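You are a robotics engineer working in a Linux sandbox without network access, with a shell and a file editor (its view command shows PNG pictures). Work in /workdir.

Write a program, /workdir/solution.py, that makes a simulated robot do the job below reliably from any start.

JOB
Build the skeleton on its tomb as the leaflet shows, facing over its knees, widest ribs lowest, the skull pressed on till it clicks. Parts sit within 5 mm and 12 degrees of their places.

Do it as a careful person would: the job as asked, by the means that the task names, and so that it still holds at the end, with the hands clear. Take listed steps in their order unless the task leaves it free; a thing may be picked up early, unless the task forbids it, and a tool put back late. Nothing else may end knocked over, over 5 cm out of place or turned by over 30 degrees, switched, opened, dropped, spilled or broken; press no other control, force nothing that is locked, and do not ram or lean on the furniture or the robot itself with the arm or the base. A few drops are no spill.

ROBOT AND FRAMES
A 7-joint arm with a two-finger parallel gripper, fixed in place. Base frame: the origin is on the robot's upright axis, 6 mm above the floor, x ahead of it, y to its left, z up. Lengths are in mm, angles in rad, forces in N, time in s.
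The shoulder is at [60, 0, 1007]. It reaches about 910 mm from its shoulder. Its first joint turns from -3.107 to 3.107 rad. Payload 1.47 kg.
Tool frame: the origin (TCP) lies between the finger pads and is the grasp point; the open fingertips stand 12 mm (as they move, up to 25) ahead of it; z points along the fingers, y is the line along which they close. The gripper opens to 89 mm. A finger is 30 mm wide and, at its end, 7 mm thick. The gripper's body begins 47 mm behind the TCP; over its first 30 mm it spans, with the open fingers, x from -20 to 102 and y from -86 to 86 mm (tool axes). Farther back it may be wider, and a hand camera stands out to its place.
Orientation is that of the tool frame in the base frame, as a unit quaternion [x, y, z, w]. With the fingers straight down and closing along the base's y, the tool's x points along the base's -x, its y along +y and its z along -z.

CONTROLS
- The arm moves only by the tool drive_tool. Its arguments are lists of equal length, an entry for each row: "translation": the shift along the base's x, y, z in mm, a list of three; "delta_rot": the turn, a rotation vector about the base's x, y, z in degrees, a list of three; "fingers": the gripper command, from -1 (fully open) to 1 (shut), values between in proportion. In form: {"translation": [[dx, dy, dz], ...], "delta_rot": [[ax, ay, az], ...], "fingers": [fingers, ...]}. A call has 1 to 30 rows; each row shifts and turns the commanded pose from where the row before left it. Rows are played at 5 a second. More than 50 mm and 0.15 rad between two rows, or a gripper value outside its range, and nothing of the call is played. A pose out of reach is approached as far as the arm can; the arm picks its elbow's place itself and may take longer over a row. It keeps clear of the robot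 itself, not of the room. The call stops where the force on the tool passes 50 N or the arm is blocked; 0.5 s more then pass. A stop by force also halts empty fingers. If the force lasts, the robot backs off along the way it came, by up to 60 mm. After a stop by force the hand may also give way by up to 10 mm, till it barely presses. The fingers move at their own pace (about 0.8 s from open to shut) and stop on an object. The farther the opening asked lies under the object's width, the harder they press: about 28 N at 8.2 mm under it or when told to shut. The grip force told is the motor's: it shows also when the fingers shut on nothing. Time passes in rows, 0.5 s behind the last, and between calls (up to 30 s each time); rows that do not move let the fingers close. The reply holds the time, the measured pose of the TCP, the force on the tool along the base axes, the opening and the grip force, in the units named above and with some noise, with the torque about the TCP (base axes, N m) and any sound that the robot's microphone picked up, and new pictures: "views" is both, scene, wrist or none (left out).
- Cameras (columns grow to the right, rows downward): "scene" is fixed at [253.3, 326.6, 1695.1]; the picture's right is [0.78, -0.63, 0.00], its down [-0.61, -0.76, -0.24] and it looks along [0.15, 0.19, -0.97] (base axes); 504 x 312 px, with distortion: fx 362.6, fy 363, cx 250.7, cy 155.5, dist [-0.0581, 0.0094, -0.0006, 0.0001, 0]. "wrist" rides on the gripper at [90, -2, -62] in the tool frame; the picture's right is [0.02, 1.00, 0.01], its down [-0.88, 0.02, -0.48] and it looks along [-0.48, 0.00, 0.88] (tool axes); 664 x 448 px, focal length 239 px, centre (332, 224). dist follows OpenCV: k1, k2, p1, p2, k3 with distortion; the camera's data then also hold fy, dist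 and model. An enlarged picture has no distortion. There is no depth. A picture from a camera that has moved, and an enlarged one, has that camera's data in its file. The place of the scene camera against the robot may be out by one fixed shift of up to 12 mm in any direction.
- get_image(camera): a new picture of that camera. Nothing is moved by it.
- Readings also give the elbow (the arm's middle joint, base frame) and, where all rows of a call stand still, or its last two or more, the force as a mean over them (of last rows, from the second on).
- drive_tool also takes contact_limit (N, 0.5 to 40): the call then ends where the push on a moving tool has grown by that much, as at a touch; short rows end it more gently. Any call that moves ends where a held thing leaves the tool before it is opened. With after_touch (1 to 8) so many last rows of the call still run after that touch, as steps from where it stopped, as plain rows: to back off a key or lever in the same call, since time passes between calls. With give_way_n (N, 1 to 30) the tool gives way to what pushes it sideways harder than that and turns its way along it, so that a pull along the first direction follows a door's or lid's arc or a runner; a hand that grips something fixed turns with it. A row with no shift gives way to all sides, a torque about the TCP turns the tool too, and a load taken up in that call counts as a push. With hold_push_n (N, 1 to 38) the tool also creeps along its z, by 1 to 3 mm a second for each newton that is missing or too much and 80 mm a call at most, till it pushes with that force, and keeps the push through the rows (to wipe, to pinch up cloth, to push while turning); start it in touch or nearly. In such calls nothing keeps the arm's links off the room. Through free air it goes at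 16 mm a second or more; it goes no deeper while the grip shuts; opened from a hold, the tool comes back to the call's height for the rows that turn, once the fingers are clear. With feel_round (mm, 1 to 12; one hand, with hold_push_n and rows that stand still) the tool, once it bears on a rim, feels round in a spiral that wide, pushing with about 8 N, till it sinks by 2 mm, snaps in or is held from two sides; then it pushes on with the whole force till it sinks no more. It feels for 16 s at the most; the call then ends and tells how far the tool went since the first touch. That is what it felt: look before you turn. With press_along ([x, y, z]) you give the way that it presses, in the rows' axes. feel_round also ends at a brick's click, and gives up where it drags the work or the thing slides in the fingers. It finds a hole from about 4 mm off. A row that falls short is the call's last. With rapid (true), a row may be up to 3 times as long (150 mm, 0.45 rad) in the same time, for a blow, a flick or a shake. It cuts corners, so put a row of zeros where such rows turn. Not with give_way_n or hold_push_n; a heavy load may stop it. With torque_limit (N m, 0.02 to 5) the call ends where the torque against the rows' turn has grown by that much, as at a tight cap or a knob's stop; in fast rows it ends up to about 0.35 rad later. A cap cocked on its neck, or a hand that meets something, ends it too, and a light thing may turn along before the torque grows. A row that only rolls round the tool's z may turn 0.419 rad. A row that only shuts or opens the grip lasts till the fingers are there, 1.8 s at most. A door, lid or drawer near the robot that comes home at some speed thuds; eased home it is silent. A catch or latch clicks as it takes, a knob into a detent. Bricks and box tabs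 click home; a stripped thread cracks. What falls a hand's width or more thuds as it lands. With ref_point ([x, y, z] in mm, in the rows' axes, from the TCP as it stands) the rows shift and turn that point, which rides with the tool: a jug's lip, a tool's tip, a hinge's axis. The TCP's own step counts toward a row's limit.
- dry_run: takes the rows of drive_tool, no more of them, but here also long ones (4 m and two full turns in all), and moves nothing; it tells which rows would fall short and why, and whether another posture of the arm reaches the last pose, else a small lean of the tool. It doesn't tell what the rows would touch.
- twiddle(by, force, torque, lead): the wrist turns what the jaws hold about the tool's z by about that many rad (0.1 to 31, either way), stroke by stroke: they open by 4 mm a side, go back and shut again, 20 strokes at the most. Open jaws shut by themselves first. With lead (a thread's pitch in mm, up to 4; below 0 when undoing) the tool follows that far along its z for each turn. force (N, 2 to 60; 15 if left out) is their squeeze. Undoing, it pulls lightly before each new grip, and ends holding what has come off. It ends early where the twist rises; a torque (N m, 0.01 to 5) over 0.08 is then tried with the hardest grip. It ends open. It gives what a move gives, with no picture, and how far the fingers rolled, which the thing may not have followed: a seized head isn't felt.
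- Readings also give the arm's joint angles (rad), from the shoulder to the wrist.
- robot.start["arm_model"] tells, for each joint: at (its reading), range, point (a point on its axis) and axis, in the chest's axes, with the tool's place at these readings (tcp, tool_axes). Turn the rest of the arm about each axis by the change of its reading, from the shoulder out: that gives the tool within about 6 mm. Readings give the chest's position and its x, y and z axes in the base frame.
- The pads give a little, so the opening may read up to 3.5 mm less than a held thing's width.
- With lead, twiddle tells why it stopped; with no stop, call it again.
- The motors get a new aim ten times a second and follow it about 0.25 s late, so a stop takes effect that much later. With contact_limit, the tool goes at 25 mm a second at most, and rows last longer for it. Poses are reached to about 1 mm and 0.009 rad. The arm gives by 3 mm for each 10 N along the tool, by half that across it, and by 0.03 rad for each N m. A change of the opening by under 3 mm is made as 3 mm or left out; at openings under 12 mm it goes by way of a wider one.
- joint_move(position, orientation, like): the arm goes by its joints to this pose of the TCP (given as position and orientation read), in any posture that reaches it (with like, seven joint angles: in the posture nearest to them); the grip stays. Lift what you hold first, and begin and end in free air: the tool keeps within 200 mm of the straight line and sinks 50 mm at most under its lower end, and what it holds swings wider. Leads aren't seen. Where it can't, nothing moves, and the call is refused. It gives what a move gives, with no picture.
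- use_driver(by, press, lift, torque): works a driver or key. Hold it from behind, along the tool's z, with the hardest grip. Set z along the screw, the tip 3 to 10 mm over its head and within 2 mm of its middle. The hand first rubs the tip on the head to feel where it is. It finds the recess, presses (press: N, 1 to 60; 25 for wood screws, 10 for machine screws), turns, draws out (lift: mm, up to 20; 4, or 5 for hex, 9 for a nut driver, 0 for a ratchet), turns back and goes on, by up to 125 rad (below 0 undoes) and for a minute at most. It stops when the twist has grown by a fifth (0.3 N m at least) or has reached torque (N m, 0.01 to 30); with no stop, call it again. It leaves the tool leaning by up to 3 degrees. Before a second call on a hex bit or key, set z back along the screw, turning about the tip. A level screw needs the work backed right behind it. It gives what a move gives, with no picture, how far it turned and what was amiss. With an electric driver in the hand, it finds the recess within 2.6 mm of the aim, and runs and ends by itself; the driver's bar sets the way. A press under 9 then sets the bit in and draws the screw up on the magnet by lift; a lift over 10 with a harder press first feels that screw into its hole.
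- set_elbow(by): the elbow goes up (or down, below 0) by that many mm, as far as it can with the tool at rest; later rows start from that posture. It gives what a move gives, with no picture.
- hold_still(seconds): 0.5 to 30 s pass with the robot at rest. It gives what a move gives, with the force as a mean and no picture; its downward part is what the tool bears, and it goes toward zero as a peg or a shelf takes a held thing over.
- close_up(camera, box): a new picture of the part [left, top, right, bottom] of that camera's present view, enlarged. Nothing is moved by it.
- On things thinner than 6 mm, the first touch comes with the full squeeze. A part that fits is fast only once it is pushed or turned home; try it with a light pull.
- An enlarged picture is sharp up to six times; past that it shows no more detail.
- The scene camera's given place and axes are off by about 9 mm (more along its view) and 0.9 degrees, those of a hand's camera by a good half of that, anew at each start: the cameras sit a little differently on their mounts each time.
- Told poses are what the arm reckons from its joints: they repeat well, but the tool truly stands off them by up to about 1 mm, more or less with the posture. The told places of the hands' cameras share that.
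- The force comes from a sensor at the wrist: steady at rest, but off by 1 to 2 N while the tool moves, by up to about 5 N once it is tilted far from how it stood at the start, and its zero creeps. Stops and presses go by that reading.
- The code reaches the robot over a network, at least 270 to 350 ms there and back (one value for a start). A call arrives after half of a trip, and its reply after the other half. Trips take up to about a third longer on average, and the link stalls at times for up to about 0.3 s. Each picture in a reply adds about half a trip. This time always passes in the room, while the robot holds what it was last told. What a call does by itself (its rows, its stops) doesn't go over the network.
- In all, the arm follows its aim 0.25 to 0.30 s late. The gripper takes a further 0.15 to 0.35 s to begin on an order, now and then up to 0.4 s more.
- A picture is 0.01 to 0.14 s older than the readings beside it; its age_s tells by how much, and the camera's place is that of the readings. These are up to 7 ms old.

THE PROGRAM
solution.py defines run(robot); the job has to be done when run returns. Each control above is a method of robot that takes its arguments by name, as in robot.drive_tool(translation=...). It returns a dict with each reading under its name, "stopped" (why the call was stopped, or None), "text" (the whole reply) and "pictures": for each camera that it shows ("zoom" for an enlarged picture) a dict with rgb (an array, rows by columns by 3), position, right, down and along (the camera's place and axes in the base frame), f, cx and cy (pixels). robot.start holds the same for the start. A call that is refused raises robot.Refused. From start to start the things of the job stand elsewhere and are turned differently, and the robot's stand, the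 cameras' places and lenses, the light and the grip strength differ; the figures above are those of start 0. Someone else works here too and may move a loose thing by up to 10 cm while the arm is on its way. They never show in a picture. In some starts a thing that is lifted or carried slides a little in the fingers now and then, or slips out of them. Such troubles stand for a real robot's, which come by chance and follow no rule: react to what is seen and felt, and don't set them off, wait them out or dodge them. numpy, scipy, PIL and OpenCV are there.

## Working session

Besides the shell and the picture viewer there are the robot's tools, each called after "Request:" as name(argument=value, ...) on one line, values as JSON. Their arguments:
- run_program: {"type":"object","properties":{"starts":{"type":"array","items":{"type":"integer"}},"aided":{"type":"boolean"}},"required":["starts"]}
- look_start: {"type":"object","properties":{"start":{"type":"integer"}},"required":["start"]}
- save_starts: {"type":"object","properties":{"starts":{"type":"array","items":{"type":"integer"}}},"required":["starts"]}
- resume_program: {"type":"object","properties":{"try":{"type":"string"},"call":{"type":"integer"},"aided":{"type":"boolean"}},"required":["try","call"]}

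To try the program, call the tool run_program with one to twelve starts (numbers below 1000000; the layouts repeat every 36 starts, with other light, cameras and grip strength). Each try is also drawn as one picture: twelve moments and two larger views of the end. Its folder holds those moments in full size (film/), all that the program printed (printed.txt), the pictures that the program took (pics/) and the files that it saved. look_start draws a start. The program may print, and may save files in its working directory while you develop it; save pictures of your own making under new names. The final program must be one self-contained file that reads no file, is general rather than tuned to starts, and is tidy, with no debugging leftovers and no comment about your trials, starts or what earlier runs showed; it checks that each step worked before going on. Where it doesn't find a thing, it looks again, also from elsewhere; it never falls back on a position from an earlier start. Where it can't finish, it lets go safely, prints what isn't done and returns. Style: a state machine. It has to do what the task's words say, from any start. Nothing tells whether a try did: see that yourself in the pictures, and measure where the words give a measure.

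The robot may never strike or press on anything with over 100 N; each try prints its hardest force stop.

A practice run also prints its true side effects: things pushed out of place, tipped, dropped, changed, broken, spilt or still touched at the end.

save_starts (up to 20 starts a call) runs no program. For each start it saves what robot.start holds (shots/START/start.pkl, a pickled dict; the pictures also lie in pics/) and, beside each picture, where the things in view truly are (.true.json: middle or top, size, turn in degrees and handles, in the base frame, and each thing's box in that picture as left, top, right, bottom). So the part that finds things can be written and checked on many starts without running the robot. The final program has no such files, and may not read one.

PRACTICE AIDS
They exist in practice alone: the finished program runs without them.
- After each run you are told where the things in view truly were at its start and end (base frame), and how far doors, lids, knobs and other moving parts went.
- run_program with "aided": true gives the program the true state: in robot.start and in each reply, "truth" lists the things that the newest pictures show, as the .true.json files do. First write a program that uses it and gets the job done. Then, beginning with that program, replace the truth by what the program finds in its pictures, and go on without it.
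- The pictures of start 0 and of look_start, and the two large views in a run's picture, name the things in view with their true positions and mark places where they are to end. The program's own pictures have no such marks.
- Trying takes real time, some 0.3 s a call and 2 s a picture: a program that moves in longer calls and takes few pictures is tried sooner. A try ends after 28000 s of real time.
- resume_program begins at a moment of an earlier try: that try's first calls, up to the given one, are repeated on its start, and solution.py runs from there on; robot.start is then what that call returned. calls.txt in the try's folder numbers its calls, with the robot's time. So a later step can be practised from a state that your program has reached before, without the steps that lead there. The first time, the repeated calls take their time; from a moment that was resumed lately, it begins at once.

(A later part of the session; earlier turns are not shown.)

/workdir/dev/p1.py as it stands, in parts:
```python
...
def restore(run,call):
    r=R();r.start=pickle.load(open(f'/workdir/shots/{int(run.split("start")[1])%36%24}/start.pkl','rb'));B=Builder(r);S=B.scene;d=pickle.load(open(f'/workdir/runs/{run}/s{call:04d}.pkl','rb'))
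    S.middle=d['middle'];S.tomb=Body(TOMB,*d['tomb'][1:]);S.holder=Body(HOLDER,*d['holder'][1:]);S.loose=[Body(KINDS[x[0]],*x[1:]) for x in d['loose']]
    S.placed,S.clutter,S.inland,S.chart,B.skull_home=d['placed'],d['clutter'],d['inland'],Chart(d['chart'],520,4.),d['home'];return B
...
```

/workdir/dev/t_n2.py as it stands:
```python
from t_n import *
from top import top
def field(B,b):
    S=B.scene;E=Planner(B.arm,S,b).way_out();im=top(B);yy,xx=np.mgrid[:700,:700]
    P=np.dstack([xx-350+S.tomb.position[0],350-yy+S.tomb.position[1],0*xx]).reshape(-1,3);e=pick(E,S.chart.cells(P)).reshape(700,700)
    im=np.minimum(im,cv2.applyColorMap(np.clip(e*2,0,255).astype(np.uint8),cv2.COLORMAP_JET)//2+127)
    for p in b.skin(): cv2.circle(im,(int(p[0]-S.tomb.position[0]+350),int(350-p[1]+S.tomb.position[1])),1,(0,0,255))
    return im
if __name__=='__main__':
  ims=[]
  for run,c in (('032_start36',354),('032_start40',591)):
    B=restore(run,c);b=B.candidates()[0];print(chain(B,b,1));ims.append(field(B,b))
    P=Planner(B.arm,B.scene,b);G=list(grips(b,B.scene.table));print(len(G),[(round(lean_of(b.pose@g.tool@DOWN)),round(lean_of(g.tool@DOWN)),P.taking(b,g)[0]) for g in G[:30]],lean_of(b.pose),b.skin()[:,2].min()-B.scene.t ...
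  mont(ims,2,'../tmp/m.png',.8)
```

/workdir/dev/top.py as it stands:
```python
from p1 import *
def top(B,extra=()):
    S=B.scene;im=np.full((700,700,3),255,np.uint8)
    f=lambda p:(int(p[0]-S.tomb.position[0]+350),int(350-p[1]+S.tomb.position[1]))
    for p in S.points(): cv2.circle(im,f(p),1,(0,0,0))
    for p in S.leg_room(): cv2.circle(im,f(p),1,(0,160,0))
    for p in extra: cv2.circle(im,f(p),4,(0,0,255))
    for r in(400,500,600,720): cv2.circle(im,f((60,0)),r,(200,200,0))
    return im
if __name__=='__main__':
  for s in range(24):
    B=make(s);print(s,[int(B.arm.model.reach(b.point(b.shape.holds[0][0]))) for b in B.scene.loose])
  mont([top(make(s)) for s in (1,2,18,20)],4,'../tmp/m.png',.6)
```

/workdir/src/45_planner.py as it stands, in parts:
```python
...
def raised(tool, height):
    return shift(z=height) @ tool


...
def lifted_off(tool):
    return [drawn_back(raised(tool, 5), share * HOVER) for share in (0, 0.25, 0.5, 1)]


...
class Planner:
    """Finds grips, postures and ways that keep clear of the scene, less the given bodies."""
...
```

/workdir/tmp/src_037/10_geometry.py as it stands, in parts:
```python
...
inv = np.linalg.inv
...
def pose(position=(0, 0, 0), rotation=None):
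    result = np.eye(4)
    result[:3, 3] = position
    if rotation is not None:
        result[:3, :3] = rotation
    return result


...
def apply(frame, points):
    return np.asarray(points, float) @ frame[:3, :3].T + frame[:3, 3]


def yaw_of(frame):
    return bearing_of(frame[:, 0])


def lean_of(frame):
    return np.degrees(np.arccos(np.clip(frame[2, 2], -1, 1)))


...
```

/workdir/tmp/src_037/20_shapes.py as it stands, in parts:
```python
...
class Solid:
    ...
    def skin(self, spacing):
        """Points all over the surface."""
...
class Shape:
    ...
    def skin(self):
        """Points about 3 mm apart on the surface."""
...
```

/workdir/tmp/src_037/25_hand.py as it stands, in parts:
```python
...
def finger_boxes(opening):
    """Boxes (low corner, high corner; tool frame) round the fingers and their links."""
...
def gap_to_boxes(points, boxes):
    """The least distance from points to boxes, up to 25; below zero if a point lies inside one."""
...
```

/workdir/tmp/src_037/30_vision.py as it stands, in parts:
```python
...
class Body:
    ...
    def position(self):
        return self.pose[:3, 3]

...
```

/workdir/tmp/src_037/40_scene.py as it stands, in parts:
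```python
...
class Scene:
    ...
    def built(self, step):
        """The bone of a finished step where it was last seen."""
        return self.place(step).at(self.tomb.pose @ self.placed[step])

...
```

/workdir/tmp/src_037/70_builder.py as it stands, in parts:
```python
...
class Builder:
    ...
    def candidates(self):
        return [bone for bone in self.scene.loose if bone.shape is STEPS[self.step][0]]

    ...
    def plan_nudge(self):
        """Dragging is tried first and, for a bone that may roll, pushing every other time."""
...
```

```bash
cd /workdir && cat dev/dbg.py dev/drop.py dev/p1.py dev/q3.py dev/pa.sh lg.sh; cat src/22_kit.py
```

```text
# ======== debug hooks
import pickle as _pk, time as _tm
np.set_printoptions(precision=1,suppress=True,linewidth=200)
_LOG=open('log.txt','w');_N=[0];_T=[0.];_S=[''];_C=[0]
def _p(*a): print(*a,file=_LOG,flush=True)
def _draw(view,b,others):
    im=view.rgb[:,:,::-1].copy()
    s=outline(b,view,None if others is None else view.depths(others))
    if len(s.pixels):
        o,t=find_edges(view,s,6);ok=(t*(np.abs(o)<(0.7+0.2*view.f/s.depth)[:,None])).max(1)
        for p,g in zip(s.pixels,ok): cv2.circle(im,tuple(np.round(p*8).astype(int)),7,(0,200,0) if g>.5 else (0,0,255),-1,cv2.LINE_AA,3)
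    return im
_fit=fit
def fit(body,views,spread,reach,others=None,axes=np.eye(3),pivot=None):
    import sys
    r=_fit(body,views,spread,reach,others,axes,pivot);who=sys._getframe(1).f_code.co_name
    if who not in('recognise','find_box'):
        nm=getattr(body.shape,'name','tomb' if body.shape is TOMB else 'holder');_N[0]+=1
        _p(f'   fit#{_N[0]} {who} {nm} {r.score:.2f} d',np.round((r.position-body.position)@axes,2),'r',rotation_between(body.pose,r.pose)@axes,f's {r.scale:.4f}' if spread[6] else '')
        cv2.imwrite(f'f{_N[0]:03d}.jpg',np.hstack([cv2.resize(_draw(v,r,others),(664,448)) for v in views[:3]]))
        _pk.dump(dict(who=who,name=nm,pose=body.pose,scale=body.scale,out=r.pose,score=r.score,spread=spread,reach=reach,others=None if others is None else others.astype(np.float32),axes=axes,pivot=pivot,
            views=[dict(jpg=cv2.imencode('.jpg',v.rgb,[1,97])[1],f=v.f,cx=v.centre[0]+.5,cy=v.centre[1]+.5,camera=v.camera,tool=v.tool,opening=v.opening) for v in views]),open(f'f{_N[0]:03d}.pkl','wb'))
    return r
_idf=Surveyor.identify
def _identify(self,spot,fallen):
    b=_idf(self,spot,fallen);_p('   spot',spot,b.shape.name,f'{b.score:.2f}',b.position,f'yaw {yaw_of(b.pose):.0f} lean {lean_of(b.pose):.0f}');return b
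Surveyor.identify=_identify
def _wrap(name):
    f=getattr(Builder,name)
    def g(self):
        _p(f'[{_T[0]:.0f}s c{_C[0]}] {name.upper()} step {self.step}');t=_tm.process_time()
        try: r=f(self)
        except Exception as e: _p('  !!',repr(e));raise
        finally:
            if _tm.process_time()-t>4: _p(f'   cpu {_tm.process_time()-t:.1f}')
        if name=='choose' and r is State.APPROACH:
            p=self.plan;_p(f'   plan {p.bone.shape.name} w {p.grip.width:.1f} mid',p.grip.middle,f'lean {lean_of(p.bone.pose@p.grip.tool@DOWN):.0f}/{lean_of(p.goal.pose@p.grip.tool@DOWN):.0f} sw {p.pick_swivel}/{p.place_swivel} aside {p.aside:.0f} to {p.goal.step} cost {p.cost:.2f} x',p.grip.tool[:3,0])
        return r
    setattr(Builder,name,g)
for _s in State:
    if _s is not State.DONE: _wrap(_s.name.lower())
_drv=Arm.drive
def _drive(self,*t,**k):
    ok=_drv(self,*t,**k)
    if not ok or not t or any(o in k for o in('contact_limit','hold_push_n')):
        _p('   drive',ok,'err',(self.tool-(t[-1] if t else self.aim))[:3,3],'F',self.force,f'op {self.opening}')
    return ok
Arm.drive=_drive
class _Spy:
    def __init__(s,r): s._r=r;s.start=r.start;s.Refused=r.Refused
    def __getattr__(s,n):
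        f=getattr(s._r,n)
        def g(**k):
            r=f(**k);_C[0]+=1;_T[0]=r.get('time',_T[0])
            if r['stopped'] and "row's line" not in r['stopped']: _p('   STOP',r['stopped'])
            for key in r:
                if key not in('stopped','text','time','position','orientation','force','mean force','wrist_torque','opening','gripper_force','joint angles','elbow','chest position','chest axes','pictures','truth','taken') and 'joints allow' not in key and 'of its own' not in key: _p(f'   KEY c{_C[0]}',key,':',r[key])
            return r
        return g
_lr=Surveyor.look_round
def _look_round(self):
    V=_lr(self);_pk.dump(dict(views=[dict(jpg=cv2.imencode('.png',v.rgb)[1],f=v.f,cx=v.centre[0]+.5,cy=v.centre[1]+.5,camera=v.camera,tool=v.tool,opening=v.opening) for v in V]),open(f'round{self.rounds}.pkl','wb'));return V
Surveyor.look_round=_look_round
_run=run
def run(robot):
    try: _run(_Spy(robot))
    finally: _p(f'END {_T[0]:.0f}s calls {_C[0]} cpu {_tm.process_time():.0f}')
_trv=Arm.travel
def _travel(self,target,*a,**k):
    j0=self.joints.copy();p0=self.tool[:3,3].copy()
    try: _trv(self,target,*a,**k)
    finally:
        with np.printoptions(precision=2):
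            _p('     travel',p0.round(),'->',target[:3,3].round(),f'lean {lean_of(target@DOWN):.0f}',a,'want',self.model.solve(target,*a[:1]),'got',self.joints,f'c{_C[0]}')
Arm.travel=_travel
_ch=Builder.choose
def _choose(self):
    S=self.scene;b=lambda x:(getattr(x.shape,'name',''),x.pose,x.scale)
    _pk.dump(dict(middle=S.middle,tomb=b(S.tomb),holder=b(S.holder),loose=[b(x) for x in S.loose],placed=S.placed,clutter=S.clutter.astype(np.float32),chart=S.chart.middle,inland=S.inland.astype(np.float32),home=self.skull_home),open(f's{_C[0]:04d}.pkl','wb'))
    return _ch(self)
Builder.choose=_choose


# ======== practice only: open the fingers on the way, to exercise the recovery
_rng=np.random.default_rng(0);_left=[None];_todo=[]
_SETS=[[1,3,6,11],[0,2,8,10],[1,4,7,11],[0,4,8,11],[2,3,5,10]]
_carry=Builder.carry
def _carry2(self):
    if self.step in _todo and self.plan.goal.step is not None:
        _todo.remove(self.step);_left[0]=int(_rng.integers(3,12 if self.step<2 else 22))
    try: return _carry(self)
    finally:
        if _left[0] is not None: _todo.append(self.step+1)
        _left[0]=None
Builder.carry=_carry2
_lu=Builder.lined_up;_once=[]
def _lined(self,within):
    ok=_lu(self,within)
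    if ok and within>2 and self.step in _once and self.plan.goal.step is not None: _once.remove(self.step);_left[0]=2
    return ok
Builder.lined_up=_lined
class _Dropper:
    def __init__(s,r): s._r=r;s.start=r.start;s.Refused=r.Refused
    def __getattr__(s,n): return getattr(s._r,n)
    def drive_tool(s,**k):
        n=len(k['fingers'])
        if _left[0] is None: return s._r.drive_tool(**k)
        if _left[0]>n: _left[0]-=n;return s._r.drive_tool(**k)
        m=_left[0];_left[0]=None
        r=s._r.drive_tool(**{a:b[:m] if isinstance(b,list) else b for a,b in k.items()});z=[[0,0,0]]*12
        r=s._r.drive_tool(translation=z,delta_rot=z,fingers=[max(-1,1-2*(r['opening']+16)/88.9)]*6+[1]*6)
        r['stopped']=f'INJECTED left the tool at {r["position"]}';return r
_run2=run
def run(robot):
    global _rng
    seed=int(abs(robot.start['position'][0])*10);_rng=np.random.default_rng(seed);_todo.extend(_SETS[seed%len(_SETS)]);_p('drops',_todo)
    _run2(_Dropper(robot))
# offline planning on the true layouts
from lib import *
N={'pelvis':PELVIS,'vertebra':VERTEBRA,'wide rib ring':WIDE_RIBS,'middle rib ring':MIDDLE_RIBS,'narrow rib ring':NARROW_RIBS,'shoulder bone':SHOULDERS,'skull':SKULL}
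class R: Refused=KeyError
def make(s):
    r=R();r.start=pickle.load(open(f'/workdir/shots/{s}/start.pkl','rb'));B=Builder(r);S=B.scene;TT=truth(s);T={t['name']:t for t in TT}
    if 'stone tomb' not in T: return None
    t=T['stone tomb'];z=t['foot_top_z'][0];k=t['size'][2]/179;S.middle[2]=z
    S.tomb=Body(TOMB,standing([*t['centre'][:2],z],t['yaw']),k)
    def body(kind,t,zz):
        sk=kind.skin()*k;c=(sk.min(0)+sk.max(0))/2*[1,1,0]
        return Body(kind,standing([*t['centre'][:2],zz],t['yaw'])@pose(-c),k)
    S.loose=[body(N[t['name']],t,z) for t in TT if t['name'] in N]
    legs=[body(LEG,t,z+70*k) for t in TT if t['name']=='skeleton leg']
    if len(legs)<2: return None
    P=legs[0].pose.copy();P[:3,3]=(legs[0].position+legs[1].position)/2
    S.holder=Body(HOLDER,P@shift(0,44*k-2,-70*k),k)
    S.loose+=[Body(kd,S.holder.pose@pose(np.array(p)*k)@(turn('x',3.3) if kd is LEG else turn('y',3.3)),k) for kd,p in zip((LEG,LEG,ARM,ARM),HOLDER_SOCKETS)]
    S.chart=Chart(S.middle,520,4.);P=S.points();S.inland=ndimage.distance_transform_edt(ndimage.binary_dilation(S.chart.hull(P),iterations=8))*4
    return B
def restore(run,call):
    r=R();r.start=pickle.load(open(f'/workdir/shots/{int(run.split("start")[1])%36%24}/start.pkl','rb'));B=Builder(r);S=B.scene;d=pickle.load(open(f'/workdir/runs/{run}/s{call:04d}.pkl','rb'))
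    S.middle=d['middle'];S.tomb=Body(TOMB,*d['tomb'][1:]);S.holder=Body(HOLDER,*d['holder'][1:]);S.loose=[Body(KINDS[x[0]],*x[1:]) for x in d['loose']]
    S.placed,S.clutter,S.inland,S.chart,B.skull_home=d['placed'],d['clutter'],d['inland'],Chart(d['chart'],520,4.),d['home'];return B
if __name__=='__main__':
  for s in map(int,sys.argv[1:]):
    B=make(s)
    if not B: print(s,'incomplete');continue
    S=B.scene;out=[];t0=time.time()
    out.append(f'r{B.arm.model.reach(S.tomb.point(POST)):.0f}');B.surveyor.survey=lambda:0;first=B.survey();B.skull_home=True
    while B.step<12 and len(out)<20:
        st=B.step
        try:
            r=first if first is State.MOVE_TOMB else B.choose();first=None
            if r is State.MOVE_TOMB:
                a,b=Planner(B.arm,S,S.tomb).tomb_move();o=S.tomb.pose;S.tomb.pose=b@inv(a)@o;out.append(f'TOMB({distance(o,S.tomb.pose):.0f},{norm(rotation_between(a,b)):.0f},s{S.scale:.2f})');continue
            if r is State.NUDGE: b,_,u,v,_=B.plan_nudge();b.pose=pose((v-u)[:3,3]*.8)@b.pose;out.append('NUDGE');continue
            if r is not State.APPROACH: out.append(r.name);raise Setback('')
            p=B.plan
            if not p.goal.slide: p.bone.pose=p.goal.pose;out.append('ASIDE:'+p.bone.shape.name[:4]);continue
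            S.loose.remove(p.bone);st=p.goal.step
            out.append(f'{lean_of(p.goal.pose@p.grip.tool@DOWN):.0f}/{tip_reach(p.grip.width)-p.grip.middle[2]:.0f}'+(f'/{p.cost:.0f}' if p.cost>3.5 else '')+('D' if p.goal.cost else '')+('s' if p.pick_swivel or p.place_swivel else ''))
        except Setback as e: out.append('NOWAY' if 'way' in str(e) else str(e))
        S.placed[st]=inv(S.tomb.pose)@S.place(st).pose
    print(s,*out,f'{time.time()-t0:.0f}s',flush=True)
from p1 import *
B=restore('039_start81',972);S=B.scene
def report(tool,op):
    P=Planner(B.arm,S);boxes=np.r_[finger_boxes(op),P.body]
    for nm,b in [('tomb',S.tomb),('holder',S.holder)]+[(x.shape.name,x) for x in S.loose]+[(str(s),S.built(s)) for s in S.placed]:
        loc=apply(inv(tool),b.skin());G=[gap_to_boxes(loc,boxes[i:i+1]) for i in range(len(boxes))];i=int(np.argmin(G))
        if G[i]<15: print('  ',nm,round(G[i],1),'box',i)
J=np.array([0.84,0.85,0.02,1.05,0.3,1.8,2.05]);T=B.arm.model.forward(J)[0];T[:3,3]=[356.4,458.8,886.2]
report(T,0);print('forearm',Planner(B.arm,S).forearm_gap(J))
print([(b.shape.name,b.position.round(),round(lean_of(b.pose))) for b in S.loose])
cd /workdir/dev; (timeout 570 python3 p1.py 0 1 2 3 4 5 6 7 8 9 10 11 > ../tmp/a.txt &  timeout 570 python3 p1.py 12 13 14 15 16 17 18 19 20 21 22 23 > ../tmp/b.txt; wait); cat ../tmp/a.txt ../tmp/b.txt
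#!/bin/bash
# lg.sh run : digest of a log from the first trouble on
awk '/STOP|!!|thud/{f=1} f' runs/$1/log.txt | grep -E 'STOP|!!|thud|plan |spot|NUDGE|LEAVE|END' | grep -v KEY.*stopped | sed -E 's/ +/ /g; s/ x \[.*//; s/; the commanded.*//' | cut -c1-130
# ---------------------------------------------------------------- the kit
# Shapes are at the kit's nominal size; its scale is measured at each start. The origin of
# a bone is where its hole or peg meets its seat, z is up and the front is toward -y.

TOP = 70.0
POST = np.array([0.0, 14.0, 179.0])
PEG_LENGTH = 13.0
THINNEST = 10.0  # the pads come no closer than this on any part of a bone
CRANIUM = (0.0, -3.1, 27.0)
HOLDER_SOCKETS = np.array([(24, -43.7, TOP), (-24, -43.7, TOP), (-26, 0.4, TOP), (-26, 44.5, TOP)])


def tomb_shape():
    foot, neck, tip = square(0, 14, TOP, 3.5), square(0, 14, POST[2] - 3.8, 3.5), square(*POST, 1.8)
    rims = box_rims(0, 0, 60, 40, 0, TOP) + [socket(x, -14, TOP, 3.2) for x in (21, -21)]
    rims += [Rim(np.array([foot[k], neck[k]]), [heading(90 * k), heading(90 * k + 90)]) for k in range(4)]
    return Shape([block(box_corners((-60, -40, 0), (60, 40, TOP)), traced=False),
                  block(np.r_[foot, neck, tip], traced=False)], rims + [Rim(tip, [UP], weight=3.0)])


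def holder_shape(sockets=()):
    return Shape([block(box_corners((-45, -62.5, 0), (45, 62.5, TOP)), traced=False)],
                 box_rims(0, 0, 45, 62.5, 0, TOP) + [socket(*mouth, 3.4) for mouth in sockets])


def peg():
    return block(np.r_[square(0, 0, 2, 3.04), square(0, 0, 2 - PEG_LENGTH, 3.04), square(0, 0, -PEG_LENGTH, 2.0)])


def leg_shape():
    shin = [((side * x, y, z), 2.85) for side in (1, -1) for x, y, z in ((2.85, -50, 9), (3.3, -54.2, -55.4))]
    foot = [((0, -55.5, -55.8), 2.1), ((4.8, -73.4, -60.3), 2.2), ((-4.8, -73.4, -60.3), 2.2)]
    return Shape([peg(), ball((0, 0, 8), 8.1), rod((0, 0, 8), (0, -48, 9), 5.9), Solid(*shin), Solid(*foot),
                  rod((2.35, -49.9, 9.05), (-2.35, -49.9, 9.05), 6.15), ball((0, -54.2, -55.4), 5.7)])


def arm_shape():
    forearm = [((x + side * 2, 0, z), 4.4) for side in (1, -1) for x, z in ((30.65, 15.6), (35.95, 42.85))]
    digits = [rod((36, 0, 43.4), (36 + x, 0, z), 1.8)
              for x, z in ((-10.2, 55.95), (-5.2, 63.1), (0, 65.5), (5.2, 63.1), (10.2, 55.95))]
    return Shape([peg(), ball((0, 0, 7.6), 7.6), rod((0, 0, 7.6), (30, 0, 12.6), 5.05), ball((30, 0, 12.6), 6.9),
                  Solid(*forearm), ball((36, 0, 47.6), (7.65, 5.4, 7.1))] + digits)


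def pelvis_shape():
    solids = [drum(0, 0, 0, 20, 10.3)]
    for side in (1, -1):
        solids += [Solid(((side * 16.8, 0, 20), (11, 5.7, 0)), ((side * 16.4, 0, 14.6), (11.5, 7.2, 4)),
                         ((side * 14, 0, 8), (8, 5, 2))), ball((side * 11.4, 0, 4.5), (7.7, 10.7, 4.5))]
    return Shape(solids, bore(0, 20, 3.75) + [arc(0, 0, 20, 10.4, 35, 145), arc(0, 0, 20, 10.4, 215, 325)])


def vertebra_shape():
    flanges = [Solid(((0, 0, z), (9.2, 9.2, 0)), ((0, 0, z + 1.5), (10.3, 10.3, 0)), ((0, 0, z + 3), (9.2, 9.2, 0)))
               for z in (0, 8)]
    return Shape(flanges + [drum(0, 0, 0, 11, 8)], bore(0, 11, 3.75) + [arc(0, 0, 11, 9.2)])


def rib_shape(half_width, half_depth):
    ring = circle(20) * (half_width, half_depth) - (0, half_depth)
    solids = [rod((*p, z), (*q, z), 2.55) for z in (3, 11) for p, q in zip(ring, np.roll(ring, 1, 0))]
    return Shape(solids + [drum(0, 0, 0, 14, 8.75), drum(0, -2 * half_depth, 0, 14, 4.75, 3.7)],
                 bore(0, 14, 3.75) + [arc(0, 0, 14, 8.75)])


def shoulder_shape():
    solids = [drum(0, 0, 0, 13, 8.75)]
    rims = bore(0, 13, 3.75) + [arc(0, 0, 13, 8.75, 40, 140), arc(0, 0, 13, 8.75, 220, 320)]
    for side, outward in ((1, 0), (-1, 180)):
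        solids += [drum(side * 34, 0, 0, 13, 8.15),
                   rod((side * 6, 0, 6.5), (side * 28, 0, 6.5), (1, 7, 6.5), (1, 5, 6.4))]
        rims += bore(side * 34, 13, 3.2) + [arc(side * 34, 0, 13, 8.15, outward - 150, outward + 150)]
    return Shape(solids, rims)


def skull_shape():
    solids = [ball(CRANIUM, (20.3, 21.75, 19)), drum(0, 0, 0, 14, 9.4),
              Solid(((0, -11.4, 5.6), (13.25, 12.8, 5.6)), ((0, -10.9, 0), (11.6, 12.0, 0)))]
    rims = [dark_oval((0, -22.85, 17.55), (1.85, 2.55), 0, 9), bore(0, 0, 3.8)[1]]
    for side in (1, -1):
        solids.append(ball((side * 12.4, -16, 18), 6.0))
        rims.append(dark_oval((side * 8.75, -21.85, 27.6), (5.35, 5.85), side * 26.5, -3.5))
    return Shape(solids, rims)


class Hold(NamedTuple):
    """A point between the pads, the line they close along, a cost, and how far the tips may reach past the point."""
    point: tuple
    line: tuple
    cost: float = 0.0
    depth: float = 14.0


class Kind(Shape):
    """A kind of bone.

    holds: where it can be gripped.
    best_seen_from: where the camera should be while the bone is held.
    symmetries: the turns about z after which it is the same.
    tumbles_about: fallen over, it has this axis either level or upright.
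    pegged: it is a limb with a peg, not a bone with a hole for the post.
    reversible: it is the same upside down."""

    def __init__(self, name, shape, holds, best_seen_from=UP, symmetries=(0,), tumbles_about="z",
                 pegged=False, reversible=False):
        super().__init__(shape.solids, shape.rims)
        self.name, self.holds, self.best_seen_from = name, holds, unit(np.array(best_seen_from, float))
        self.symmetries, self.tumbles_about = symmetries, tumbles_about
        self.pegged, self.reversible = pegged, reversible
        self.radius = norm(self.skin() - self.skin().mean(0), axis=1).max()

    def attitudes(self, fallen):
        """Turns that cover the ways in which it may lie."""
        tips = [np.eye(4)]
        if fallen:
            tips += [turn("x", angle) for angle in (90, 180, 270)] + [turn("y", angle) for angle in (90, 270)]
            if self.tumbles_about == "any":
                tips += [turn("x", lean) @ turn("z", angle)
                         for lean in range(25, 180, 26) for angle in range(0, 360, 30)]
            elif self.tumbles_about == "z":
                tips += [turn("x", 90) @ turn("z", angle) for angle in range(45, 360, 90)]
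            else:
                tips += [turn(self.tumbles_about, angle) for angle in range(0, 360, 15) if angle % 90]
        return [turn("z", yaw) @ tip for tip in tips if lean_of(tip) < 95 or not self.reversible
                for yaw in range(0, 360 if fallen else 360 // len(self.symmetries), 15)]


X, Y = np.eye(3)[:2]


def rib_kind(name, half_width, half_depth):
    holds = [Hold((0, -half_depth, 9), heading(angle), {0: 0, 90: 0.3}.get(angle, 3)) for angle in range(0, 180, 15)]
    return Kind(name, rib_shape(half_width, half_depth), holds, reversible=True)


def skull_holds():
    lines = [unit(np.array(line, float)) for line in itertools.product((1, 0, -1), repeat=3) if line > (0, 0, 0)]
    return [Hold(CRANIUM, line, 1 - np.abs(line).max()) for line in lines if abs(line[2]) < 0.9]


THIGH, SHIN = (0, -25.5, 8.5), (0, -52.3, -26)
LEG_HOLDS = [Hold(THIGH, X), Hold(THIGH, UP, 4), Hold(SHIN, Y, 4), Hold(SHIN, X, 4)]
ARM_HOLDS = [Hold((34.5, 0, 35), Y), Hold((33.5, 0, 30), (5, 0, -1), 6), Hold((15, 0, 10), (-1, 0, 6), 6)]
SHOULDER_HOLDS = ([Hold((x, 0, 8), Y, abs(x) / 9) for x in (0, 34, -34)]
                  + [Hold((0, y, 6.5), UP, 4, depth=4) for y in (7, -7)])

TOMB, HOLDER, HOLDER_BLOCK = tomb_shape(), holder_shape(HOLDER_SOCKETS), holder_shape()
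LEG = Kind("leg", leg_shape(), LEG_HOLDS, (0, 1, 1), tumbles_about="x", pegged=True)
ARM = Kind("arm", arm_shape(), ARM_HOLDS, (-1, 0, 1), tumbles_about="y", pegged=True)
PELVIS = Kind("pelvis", pelvis_shape(), [Hold((0, 0, 14), Y), Hold((0, 0, 16), X, 1)], UP, (0, 180), "x")
VERTEBRA = Kind("vertebra", vertebra_shape(), [Hold((0, 0, 9), heading(angle)) for angle in range(0, 180, 15)],
                UP, (0, 90, 180, 270), reversible=True)
WIDE_RIBS = rib_kind("wide rib ring", 26.3, 17.0)
MIDDLE_RIBS = rib_kind("middle rib ring", 21.3, 15.5)
NARROW_RIBS = rib_kind("narrow rib ring", 16.3, 14.0)
SHOULDERS = Kind("shoulder bone", shoulder_shape(), SHOULDER_HOLDS, UP, (0, 180), "x", reversible=True)
SKULL = Kind("skull", skull_shape(), skull_holds(), (0, -1, 0.8), tumbles_about="any")

# The leaflet's steps: each bone and its place on the tomb.
STEPS = [(LEG, standing((21, -14, TOP), 0)), (LEG, standing((-21, -14, TOP), 0))]
STEPS += [(kind, shift(0, POST[1], TOP + height)) for kind, height in (
    (PELVIS, 0), (VERTEBRA, 20), (VERTEBRA, 31), (WIDE_RIBS, 42), (MIDDLE_RIBS, 56), (NARROW_RIBS, 70),
    (SHOULDERS, 84), (SKULL, 97))]
STEPS += [(ARM, standing((34, POST[1], TOP + 97), 0)), (ARM, standing((-34, POST[1], TOP + 97), 180))]


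def step_of(kind):
    return [kind for kind, _ in STEPS].index(kind)
```

```bash
cd /workdir && ls runs | tail -12; ls runs/039_start81 | head -30; tail -60 runs/039_start81/log.txt | cut -c1-220
```

```text
038_start14
038_start16
038_start19
038_start23
039_start73
039_start75
039_start77
039_start78
039_start80
039_start81
039_start82
039_start86
calls.txt
f001.jpg
f001.pkl
f002.jpg
f002.pkl
f003.jpg
f003.pkl
f004.jpg
f004.pkl
f005.jpg
f005.pkl
f006.jpg
f006.pkl
f007.jpg
f007.pkl
f008.jpg
f008.pkl
f009.jpg
f009.pkl
f010.jpg
f010.pkl
f011.jpg
f011.pkl
f012.jpg
f012.pkl
f013.jpg
f013.pkl
f014.jpg
f014.pkl
f015.jpg
   fit#447 release arm 0.96 d [ 0.3 -0.5  0.2] r [ 1.8 -0.3 -1.4] 
[2374s c1297] CHOOSE step 12
[2374s c1297] INSPECT step 12
   KEY c1298 stops so far : 1, the hardest at 67 N
   KEY c1299 stops so far : 1, the hardest at 67 N
   KEY c1300 stops so far : 1, the hardest at 67 N
     travel [282. 295. 959.] -> [ 285.  327. 1029.] lean 30 () want [ 0.97 -0.65  0.    2.64 -0.    0.64  0.  ] got [ 0.95 -0.65  0.02  2.63  0.02  0.64 -0.01] c1300
   KEY c1302 stops so far : 1, the hardest at 67 N
   KEY c1303 stops so far : 1, the hardest at 67 N
   KEY c1304 stops so far : 1, the hardest at 67 N
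     travel [ 285.  328. 1030.] -> [ 260.  145. 1050.] lean 10 () want [ 0.53 -0.68  0.    2.37  0.1   1.59 -2.53] got [ 0.56 -0.68 -0.02  2.37  0.09  1.59 -2.52] c1304
   KEY c1306 stops so far : 1, the hardest at 67 N
   KEY c1307 stops so far : 1, the hardest at 67 N
   KEY c1308 stops so far : 1, the hardest at 67 N
   KEY c1309 stops so far : 1, the hardest at 67 N
     travel [ 260.  145. 1049.] -> [ 537.  445. 1029.] lean 30 () want [ 0.57  0.57  0.    1.18  0.53  1.36 -1.56] got [ 0.54  0.56  0.05  1.19  0.5   1.35 -1.55] c1309
   fit#448 measure_box tomb 0.85 d [0. 0. 0.] r [0.  0.  0.2] 
   fit#449 see_place leg 0.87 d [-0.4 -0.2  0.5] r [ 0.2 -3.4 -0.2] 
   fit#450 see_place leg 0.87 d [-0.4 -0.2  0.5] r [ 0.4 -3.3 -5.2] 
   fit#451 see_place leg 0.63 d [-0.4  0.6  0.6] r [ 6.5 -3.6  4.8] 
   fit#452 see_place leg 0.87 d [-0.4 -0.2  0.5] r [ 0.   0.6 -0.2] 
   fit#453 see_place leg 0.87 d [-0.3 -0.2  0.5] r [ 0.4  0.6 -5.2] 
   fit#454 see_place leg 0.87 d [-0.4 -0.2  0.5] r [-0.3  0.6  4.8] 
   fit#455 see_place leg 0.87 d [-0.4 -0.2  0.5] r [ 0.4 -7.3 -0.2] 
   fit#456 see_place leg 0.87 d [-0.4 -0.2  0.5] r [ 0.4 -7.3 -5.2] 
   fit#457 see_place leg 0.43 d [-1.4  0.3  0.5] r [ 4.9 -0.4  3.6] 
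   fit#458 see_place leg 0.88 d [-0.2 -0.2  0.6] r [ 1.  -3.4 -0. ] 
   fit#459 see_place leg 0.88 d [-0.2 -0.2  0.6] r [ 1.2 -3.3 -5. ] 
   fit#460 see_place leg 0.88 d [-0.2 -0.2  0.6] r [ 0.9 -3.4  5. ] 
   fit#461 see_place leg 0.88 d [-0.2 -0.2  0.6] r [0.8 0.6 0. ] 
   fit#462 see_place leg 0.82 d [-0.2 -0.2  0.5] r [ 0.5  0.8 -4.9] 
   fit#463 see_place leg 0.88 d [-0.2 -0.2  0.6] r [0.5 0.5 5. ] 
   fit#464 see_place leg 0.88 d [-0.2 -0.2  0.6] r [ 1.2 -7.4 -0.1] 
   fit#465 see_place leg 0.88 d [-0.2 -0.2  0.6] r [ 1.2 -7.3 -5. ] 
   fit#466 see_place leg 0.45 d [-1.4  0.2  0. ] r [ 5.6 -0.7  3.9] 
   fit#467 see_place shoulder bone 0.82 d [ 0.2 -0.4  0.6] r [-0.2 -0.9  1.1] 
   fit#468 see_place shoulder bone 0.82 d [ 0.2 -0.4  0.6] r [-0.2 -0.9 -3.9] 
   fit#469 see_place shoulder bone 0.54 d [ 1.2 -0.6 -0.7] r [-2.6 -0.1  3.8] 
   fit#470 see_place skull 0.26 d [-1.9 -1.4 -1.2] r [0.4 2.6 1.5] 
   fit#471 see_place skull 0.26 d [-1.8 -1.4 -1.1] r [ 0.6  2.6 -2.6] 
   fit#472 see_place skull 0.22 d [-0.1  0.4  1.4] r [ 4.1 -0.8 -2.4] 
   fit#473 see_place arm 0.90 d [ 0.8 -0.4  0.3] r [ 1.6 -0.5 -1.2] 
   fit#474 see_place arm 0.90 d [ 0.7 -0.4  0.3] r [ 1.7 -0.5 -6.2] 
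   fit#475 see_place arm 0.90 d [ 0.8 -0.4  0.3] r [ 1.6 -0.6  3.8] 
   fit#476 see_place arm 0.90 d [ 0.8 -0.4  0.3] r [ 1.5  3.5 -1.1] 
   fit#477 see_place arm 0.90 d [ 0.7 -0.4  0.3] r [ 1.7  3.5 -6.1] 
   fit#478 see_place arm 0.46 d [ 1.9 -0.6  0.4] r [ 0.7 -5.1  4.9] 
   fit#479 see_place arm 0.90 d [ 0.8 -0.4  0.3] r [ 1.8 -4.5 -1.2] 
   fit#480 see_place arm 0.52 d [ 0.1 -0.7  0.1] r [-1.1  1.  -7.3] 
   fit#481 see_place arm 0.90 d [ 0.8 -0.4  0.3] r [ 1.9 -4.6  3.7] 
   fit#482 see_place arm 0.89 d [-0.7  0.1  0.3] r [-3.4 -0.4  1.1] 
   fit#483 see_place arm 0.89 d [-0.7  0.1  0.3] r [-3.4 -0.6 -3.8] 
   fit#484 see_place arm 0.28 d [-0.6  0.4  0.3] r [-0.9 -1.4 -1.2] 
   fit#485 see_place arm 0.44 d [-1.5  0.7 -0.5] r [-0.   2.5  2.1] 
   fit#486 see_place arm 0.89 d [-0.7  0.1  0.3] r [-3.3 -4.5 -3.7] 
   fit#487 see_place arm 0.29 d [-1.7  0.1  0.3] r [-2.9  3.3 -0.5] 
   fit#488 see_place arm 0.89 d [-0.7  0.1  0.3] r [-3.6  3.6  1. ] 
   fit#489 see_place arm 0.60 d [-0.3  0.8 -0.7] r [ 0.1  1.2 -4.3] 
   fit#490 see_place arm 0.89 d [-0.7  0.1  0.3] r [-3.8  3.7  6. ] 
END 2395s calls 1310 cpu 295
```

```bash
cd /workdir && grep -n "NUDGE" runs/039_start81/log.txt; awk '/c972\] CHOOSE/{f=1} f{print; n++} n>22{exit}' runs/039_start81/log.txt | cut -c1-260; sed -n '968,982p' runs/039_start81/calls.txt | cut -c1-400
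```

```text
776:[1753s c972] NUDGE step 10
827:[1830s c1012] NUDGE step 10
935:[1983s c1089] NUDGE step 10
1037:[2123s c1162] NUDGE step 10
[1753s c972] CHOOSE step 10
[1753s c972] NUDGE step 10
   STOP stopped in row 9: the force on the tool passed its limit at 67 N (the readings are from after the stop); the commanded pose is now the measured one
   KEY c975 heard : pop, thud
   KEY c975 stops so far : 1, the hardest at 67 N
   KEY c975 stopped in row 9 : the force on the tool passed its limit at 67 N (the readings are from after the stop); the commanded pose is now the measured one
   drive False err [ 1.4 10.8 71.2] F [-1.7  0.4  6.1] op 0.0
     travel [337. 453. 982.] -> [355. 448. 815.] lean 40 (0.0,) want [0.84 0.94 0.   1.1  0.32 1.72 2.01] got [0.84 0.85 0.02 1.05 0.3  1.8  2.05] c975
  !! Setback('the hand was stopped on its way')
   cpu 15.8
[1776s c975] RECOVER step 10
   KEY c976 stops so far : 1, the hardest at 67 N
   drive True err [-0.9 -0.7  1.6] F [-2.6 -1.   4.4] op 0.0
   KEY c977 stops so far : 1, the hardest at 67 N
   drive True err [-0.2  1.6  5.6] F [-1.8  0.   8.1] op 28.8
   KEY c978 stops so far : 1, the hardest at 67 N
[1783s c978] SURVEY step 10
   KEY c979 stops so far : 1, the hardest at 67 N
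   KEY c980 stops so far : 1, the hardest at 67 N
   KEY c981 stops so far : 1, the hardest at 67 N
   KEY c982 stops so far : 1, the hardest at 67 N
     travel [378. 464. 918.] -> [ 422.  428. 1042.] lean 30 () want [ 0.87 -0.08  0.    2.11 -0.    0.58  0.  ] got [ 0.75 -0.07  0.12  2.11  0.01  0.58 -0.  ] c982
   KEY c984 stops so far : 1, the hardest at 67 N
968 1741.4 s drive_tool
969 1742.8 s drive_tool
970 1743.1 s close_up
971 1746.3 s drive_tool
972 1746.5 s close_up
973 1748.3 s drive_tool
974 1750.8 s drive_tool
975 1753.3 s drive_tool
976 1753.6 s close_up
977 1771.4 s drive_tool
978 1773.1 s joint_move
979 1776.4 s drive_tool
980 1778.0 s drive_tool
981 1781.1 s drive_tool
982 1783.3 s drive_tool
```

```bash
cd /workdir/dev && cat > q4.py <<'EOF'
from p1 import *
B=restore('039_start81',972);S=B.scene
def report(tool,op):
    P=Planner(B.arm,S);boxes=np.r_[finger_boxes(op),P.body];out=[]
    for nm,b in [('tomb',S.tomb),('holder',S.holder)]+[(x.shape.name,x) for x in S.loose]+[(str(s),S.built(s)) for s in S.placed]:
        loc=apply(inv(tool),b.skin());G=[gap_to_boxes(loc,boxes[i:i+1]) for i in range(len(boxes))];i=int(np.argmin(G))
        if G[i]<15: out.append(f'{nm}:{G[i]:.1f}/b{i}')
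    print(tool[:3,3].round(),*out)
print(S.table,S.tomb.position,[(b.shape.name,b.position.round(),round(lean_of(b.pose))) for b in S.loose])
bone,on_top,start,end,sw=B.plan_nudge()
tgt=lifted_off(start)[-1];print(tgt[:3,3],on_top,sw)
for h in range(0,200,15): report(raised(tgt,h),0)
pickle.dump(tgt,open('../tmp/tgt81.pkl','wb'))
EOF
python3 q4.py; awk 'NR>=760 && NR<=776' ../runs/039_start81/log.txt | cut -c1-250
```

```text
736.0394421483194 [326.75 356.6  736.04] [('arm', array([308., 427., 743.]), 90)]
[354.54 448.29 815.31] True 0.0
[355. 448. 815.] tomb:14.6/b0 11:11.9/b4
[355. 448. 830.] 11:4.9/b4
[355. 448. 845.] 11:2.4/b4
[355. 448. 860.] 11:0.3/b4
[355. 448. 875.] 11:-2.1/b4
[355. 448. 890.] 11:4.2/b4
[355. 448. 905.] 11:8.3/b0
[355. 448. 920.] 11:4.3/b0
[355. 448. 935.] 11:2.2/b0
[355. 448. 950.] 11:-0.0/b0
[355. 448. 965.] 11:1.5/b0
[355. 448. 980.] 11:11.1/b5
[355. 448. 995.]
[ 355.  448. 1010.]
     travel [338. 440. 958.] -> [339. 448. 959.] lean 29 (0.0,) want [ 1.13  0.61  0.    1.21 -0.23  1.77  2.71] got [ 1.16  0.61 -0.05  1.22 -0.21  1.77  2.7 ] c960
[1738s c960] AIM step 10
   fit#295 fitted arm 0.99 d [ 0.  0. -0.] r [-0.   0.   0.1] 
   fit#296 fitted arm 0.99 d [ 0.  0. -0.] r [-0.  -0.   0.1] 
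   fit#297 measure_seat shoulder bone 0.98 d [-0.1 -0.2  0. ] r [-0.3  0.1 -0. ] 
[1738s c962] INSERT step 10
   fit#298 fitted arm 0.94 d [ 0.1 -0.  -0.1] r [-0.  -0.1 -0.2] 
   fit#299 fitted arm 0.94 d [ 0.2 -0.  -0.4] r [-0.  -0.4 -0.2] 
   drive True err [0.  0.2 0.4] F [-1.  -0.1  0.6] op 8.7
   fit#300 fitted arm 0.94 d [ 0.1 -0.  -0.1] r [ 0.  -0.1  0. ] 
   fit#301 fitted arm 0.95 d [ 0.2 -0.  -0.3] r [ 0.  -0.4 -0. ] 
   drive True err [0.  0.1 0.5] F [-0.8 -0.3  0.6] op 8.7
[1748s c969] RELEASE step 10
   drive True err [-0.1  0.3 -0. ] F [-0.8 -0.4  0.5] op 16.0
   fit#302 release arm 0.64 d [-1.4  1.3 -0.7] r [3.1 1.4 1. ] 
[1753s c972] CHOOSE step 10
[1753s c972] NUDGE step 10
```

```bash
cd /workdir && for f in runs/0[23]*/log.txt; do awk -v f=$f '/^\[/{st=$3" "$5} /KEY.*heard/{sub(/.*heard : /,""); print st" | "$0}' $f; done | sort | uniq -c | sort -k1nr | grep -v '| thud$' | head -40; ./lg.sh 039_start73 | head -90
```

```text
     60 PRESS 10 | snap
      1 CARRY 10 | thud, thud
      1 CARRY 9 | thud, thud, thud
      1 NUDGE 10 | pop, thud
      1 RECOVER 3 | thud, thud
      1 RECOVER 9 | thud, thud
 STOP INJECTED left the tool at [192.6, 574.8, 935.7]
 !! Setback('the bone has slipped out')
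 spot [ 80.2 563. 738.3] leg 0.77 [ 78.9 569. 745. ] yaw -74 lean 91
 plan leg w 12.1 mid [ 5. 0. 21.9] lean 6/10 sw 0.0/0.0 aside 15 to 0 cost 32.83
 plan leg w 12.1 mid [ 5. 0. 21.9] lean 7/10 sw 0.0/0.0 aside 15 to 0 cost 32.83
 plan leg w 10.7 mid [-12. 0. 21.5] lean 61/44 sw 0.7/0.0 aside 26 to None cost 13.56
[490s c260] LEAVE step 1
 !! Setback('the leg is no longer as it was')
 spot [100.2 519. 738.3] leg 0.78 [ 97.5 524.7 746. ] yaw -4 lean 90
 plan leg w 12.8 mid [ 0. 0. 20.3] lean 3/3 sw 0.0/0.0 aside 15 to None cost 15.79
[641s c340] LEAVE step 1
 plan leg w 10.7 mid [-12. 0. 21.1] lean 56/49 sw 0.0/0.0 aside 20 to None cost 19.44
 plan leg w 12.8 mid [ 0. 0. 20.1] lean 1/1 sw 0.0/0.0 aside 15 to None cost 15.87
[721s c362] LEAVE step 1
 plan leg w 10.7 mid [-12. 0. 21.4] lean 56/49 sw 0.0/0.0 aside 20 to None cost 19.28
[802s c403] LEAVE step 1
 !! Setback('the leg is no longer as it was')
 spot [ 88.2 531. 738.3] leg 0.68 [ 83.9 524.9 746. ] yaw 84 lean 92
 plan leg w 10.7 mid [ 5. 0. 19.6] lean 2/2 sw 0.0/0.0 aside 50 to None cost 16.01
[955s c488] LEAVE step 1
 plan leg w 12.8 mid [ 0. 0. 18.3] lean 2/2 sw 0.0/0.0 aside 15 to None cost 15.56
 plan leg w 12.8 mid [ 0. 0. 18.2] lean 2/2 sw 0.0/0.0 aside 15 to None cost 15.51
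[1009s c508] LEAVE step 1
 plan leg w 12.8 mid [ 0. 0. 20.2] lean 3/3 sw 0.0/0.0 aside 15 to None cost 15.83
[1056s c528] LEAVE step 1
 plan leg w 12.8 mid [ 0. 0. 17.4] lean 3/3 sw 0.0/0.0 aside 15 to None cost 15.42
[1101s c548] LEAVE step 1
 plan leg w 12.8 mid [ 0. 0. 17.5] lean 3/3 sw 0.0/0.0 aside 15 to None cost 15.43
[1146s c568] LEAVE step 1
 plan leg w 12.8 mid [ 0. 0. 17.5] lean 3/3 sw 0.0/0.0 aside 15 to None cost 15.48
[1195s c588] LEAVE step 1
 plan leg w 12.8 mid [ 0. 0. 17.6] lean 3/3 sw 0.0/0.0 aside 15 to None cost 15.51
[1243s c608] LEAVE step 1
 plan leg w 12.8 mid [ 0. 0. 17.6] lean 3/3 sw 0.0/0.0 aside 15 to None cost 15.49
[1290s c628] LEAVE step 1
 plan leg w 12.8 mid [ 0. 0. 17.6] lean 3/3 sw 0.0/0.0 aside 15 to None cost 15.49
[1340s c648] LEAVE step 1
 plan leg w 12.8 mid [ 0. 0. 17.6] lean 3/3 sw 0.0/0.0 aside 15 to None cost 15.49
[1389s c668] LEAVE step 1
 plan leg w 12.8 mid [ 0. 0. 17.6] lean 3/3 sw 0.0/0.0 aside 15 to None cost 15.55
[1432s c688] LEAVE step 1
 plan leg w 12.8 mid [ 0. 0. 17.7] lean 3/3 sw 0.0/0.0 aside 15 to None cost 15.54
[1469s c704] LEAVE step 1
 plan leg w 12.8 mid [ 0. 0. 17.7] lean 3/3 sw 0.0/0.0 aside 15 to None cost 15.49
[1518s c724] LEAVE step 1
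 plan leg w 12.8 mid [ 0. 0. 17.6] lean 3/3 sw 0.0/0.0 aside 15 to None cost 15.48
[1555s c740] LEAVE step 1
END 1566s calls 746 cpu 362
```

```bash
cd /workdir/dev && cat p3.py; cat > q5.py <<'EOF'
from p1 import *
import matplotlib; 
EOF
python3 -c "import matplotlib" ; ls ../runs/039_start73/s0*.pkl | tr '\n' ' '; ls; ls ../runs/039_start73 | grep -v -E '^(f[0-9]|s0)'
```

```text
# offline: recovery for fallen bones in real scenes
from t_n2 import *
RUNS=[r.split('/')[-1] for r in sorted(glob.glob('/workdir/runs/03[12]_*'))]
def scene(run,step):
    for f in sorted(glob.glob(f'/workdir/runs/{run}/s*.pkl')):
        if len(pickle.load(open(f,'rb'))['placed'])==step: return restore(run,int(f[-8:-4]))
C=dict(leg=(1,lambda r:turn('y',r.choice([90,-90]))),arm=(11,lambda r:(lambda q:turn('x',90*q)@turn('z',-4*q))(r.choice([1,-1]))),pel=(2,lambda r:turn('x',r.choice([0,90,180]))),
 verS=(4,lambda r:turn('x',90)@turn('z',r.random()*90)),ver=(4,lambda r:np.eye(4)),rib=(6,lambda r:np.eye(4)),sho=(8,lambda r:turn('x',r.choice([0,90]))),sku=(9,lambda r:turn('x',75)@turn('z',r.random()*360)))
def setup(n,i,seed=0):
    rng=np.random.default_rng([i,seed,C[n][0]]);B=scene(RUNS[i],C[n][0])
    if not B or not B.candidates(): return None,None
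    S=B.scene;bone=B.candidates()[0];P=Planner(B.arm,S,bone);E=P.everything.data;tree=flat_tree(np.r_[S.tomb.skin(),S.holder.skin()]);a,b=bone.position,S.place(C[n][0]).position;att=C[n][1](rng);cl=flat_tree(S.clutter)
    while True:
        p=a+(b-a)*min(1,rng.random()*2.5)+rng.normal(0,55,3);p[2]=S.table
        bone.pose=resting(bone,turn('z',rng.random()*360)@att,p)
        if flat_gap(tree,bone.skin())>2.2 and (8 if seed>=100 else 999)>P.gap_to(bone.skin())>2 and flat_gap(cl,bone.skin())>6 and S.edge_distance([p])[0]>5: return B,bone
if __name__=='__main__':
  for n in sys.argv[2:]:
    R=[];BAD=[]
    for i in range(len(RUNS)):
        B,bone=setup(n,i,int(sys.argv[1]))
        if not B: continue
        s0=bone.skin();r=chain(B,bone);R.append((i,r))
        if 'ok' not in r:
            im=field(B,bone);cv2.putText(im,f'{n} {i} {r}',(10,40),0,.8,(0,0,0),2);BAD.append(im)
            for p in s0: cv2.circle(im,(int(p[0]-B.scene.tomb.position[0]+350),int(350-p[1]+B.scene.tomb.position[1])),0,(255,0,255))
    print(n,sum('ok' in r for s,r in R),'/',len(R),' | '.join(f'{s}: {r}' for s,r in R if not r.startswith('ok')),flush=True)
    for k,im in enumerate(BAD): cv2.imwrite(f'../tmp/bad_{n}{k}.png',im)
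../runs/039_start73/s0091.pkl ../runs/039_start73/s0112.pkl ../runs/039_start73/s0204.pkl ../runs/039_start73/s0208.pkl ../runs/039_start73/s0237.pkl ../runs/039_start73/s0327.pkl ../runs/039_start73/s0343.pkl ../runs/039_start73/s0348.pkl ../runs/039_start73/s0365.pkl ../runs/039_start73/s0475.pkl ../runs/039_start73/s0491.pkl ../runs/039_start73/s0495.pkl ../runs/039_start73/s0511.pkl ../runs/039_start73/s0531.pkl ../runs/039_start73/s0551.pkl ../runs/039_start73/s0571.pkl ../runs/039_start73/s0591.pkl ../runs/039_start73/s0611.pkl ../runs/039_start73/s0631.pkl ../runs/039_start73/s0651.pkl ../runs/039_start73/s0671.pkl ../runs/039_start73/s0691.pkl ../runs/039_start73/s0707.pkl ../runs/039_start73/s0727.pkl base0.py
c1.py
cal0.py
d1.py
d2.py
d3.py
dbg.py
drop.py
e.py
e1.py
e2.py
e3.py
e4.py
e5.py
e6.py
e7.py
e8.py
e9.py
ed.py
kin.py
lib.py
m1.py
m2.py
m3.py
m4.py
m5.py
mfit.py
p1.py
p2.py
p3.py
pa.sh
q1.py
q2.py
q3.py
q4.py
q5.py
rv.py
slides.py
slips.py
slips2.py
spotv.py
t.py
t2.py
t22.py
t3.py
t_dep.py
t_i.py
t_kin.py
t_l.py
t_leg.py
t_n.py
t_n2.py
t_p.py
t_pitch.py
t_v.py
top.py
x1.py
x2.py
x_drag.py
x_fall.py
x_watch.py
calls.txt
film
film.png
log.txt
pics
printed.txt
round1.pkl
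round2.pkl
round3.pkl
round4.pkl
solution.pyTraceback (most recent call last):
  File "<string>", line 1, in <module>
    import matplotlib
ModuleNotFoundError: No module named 'matplotlib'
```

```bash
cd /workdir/dev && cat t_n2.py; cat > q5.py <<'EOF'
from t_n2 import *
ims=[]
for c in (237,327,343,365,475,531):
    B=restore('039_start73',c);S=B.scene;bone=B.candidates()[0]
    print(c,S.placed.keys(),bone.position.round(),bone.pose[:3,:3].round(2).tolist())
    im=field(B,bone);cv2.putText(im,str(c),(10,40),0,1,(0,0,0),2);ims.append(cv2.resize(im,(500,500)))
cv2.imwrite('../tmp/m.png',np.vstack([np.hstack(ims[:3]),np.hstack(ims[3:])]))
print(S.tomb.position,yaw_of(S.tomb.pose),S.holder.position,yaw_of(S.holder.pose),S.scale)
EOF
python3 q5.py
```

```text
from t_n import *
from top import top
def field(B,b):
    S=B.scene;E=Planner(B.arm,S,b).way_out();im=top(B);yy,xx=np.mgrid[:700,:700]
    P=np.dstack([xx-350+S.tomb.position[0],350-yy+S.tomb.position[1],0*xx]).reshape(-1,3);e=pick(E,S.chart.cells(P)).reshape(700,700)
    im=np.minimum(im,cv2.applyColorMap(np.clip(e*2,0,255).astype(np.uint8),cv2.COLORMAP_JET)//2+127)
    for p in b.skin(): cv2.circle(im,(int(p[0]-S.tomb.position[0]+350),int(350-p[1]+S.tomb.position[1])),1,(0,0,255))
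    return im
if __name__=='__main__':
  ims=[]
  for run,c in (('032_start36',354),('032_start40',591)):
    B=restore(run,c);b=B.candidates()[0];print(chain(B,b,1));ims.append(field(B,b))
    P=Planner(B.arm,B.scene,b);G=list(grips(b,B.scene.table));print(len(G),[(round(lean_of(b.pose@g.tool@DOWN)),round(lean_of(g.tool@DOWN)),P.taking(b,g)[0]) for g in G[:30]],lean_of(b.pose),b.skin()[:,2].min()-B.scene.table)
  mont(ims,2,'../tmp/m.png',.8)
237 dict_keys([0]) [ 79. 569. 745.] [[0.01, -0.88, -0.48], [-0.03, 0.48, -0.87], [1.0, 0.02, -0.02]]
327 dict_keys([0]) [ 98. 525. 746.] [[0.03, -0.98, -0.22], [-0.0, 0.22, -0.98], [1.0, 0.03, 0.0]]
343 dict_keys([0]) [ 83. 521. 748.] [[0.04, -0.98, -0.22], [-0.02, 0.22, -0.98], [1.0, 0.04, -0.01]]
365 dict_keys([0]) [ 80. 521. 748.] [[0.03, -0.98, -0.22], [-0.02, 0.22, -0.98], [1.0, 0.03, -0.01]]
475 dict_keys([0]) [ 84. 525. 746.] [[0.0, 0.63, 0.78], [0.04, -0.78, 0.63], [1.0, 0.03, -0.03]]
531 dict_keys([0]) [154. 500. 749.] [[-0.02, 0.63, 0.78], [0.03, -0.78, 0.63], [1.0, 0.04, -0.01]]
[255.61 416.2  738.34] -25.660533216468387 [223.32 667.13 738.34] -47.35624804886812 1.067221810731839
```

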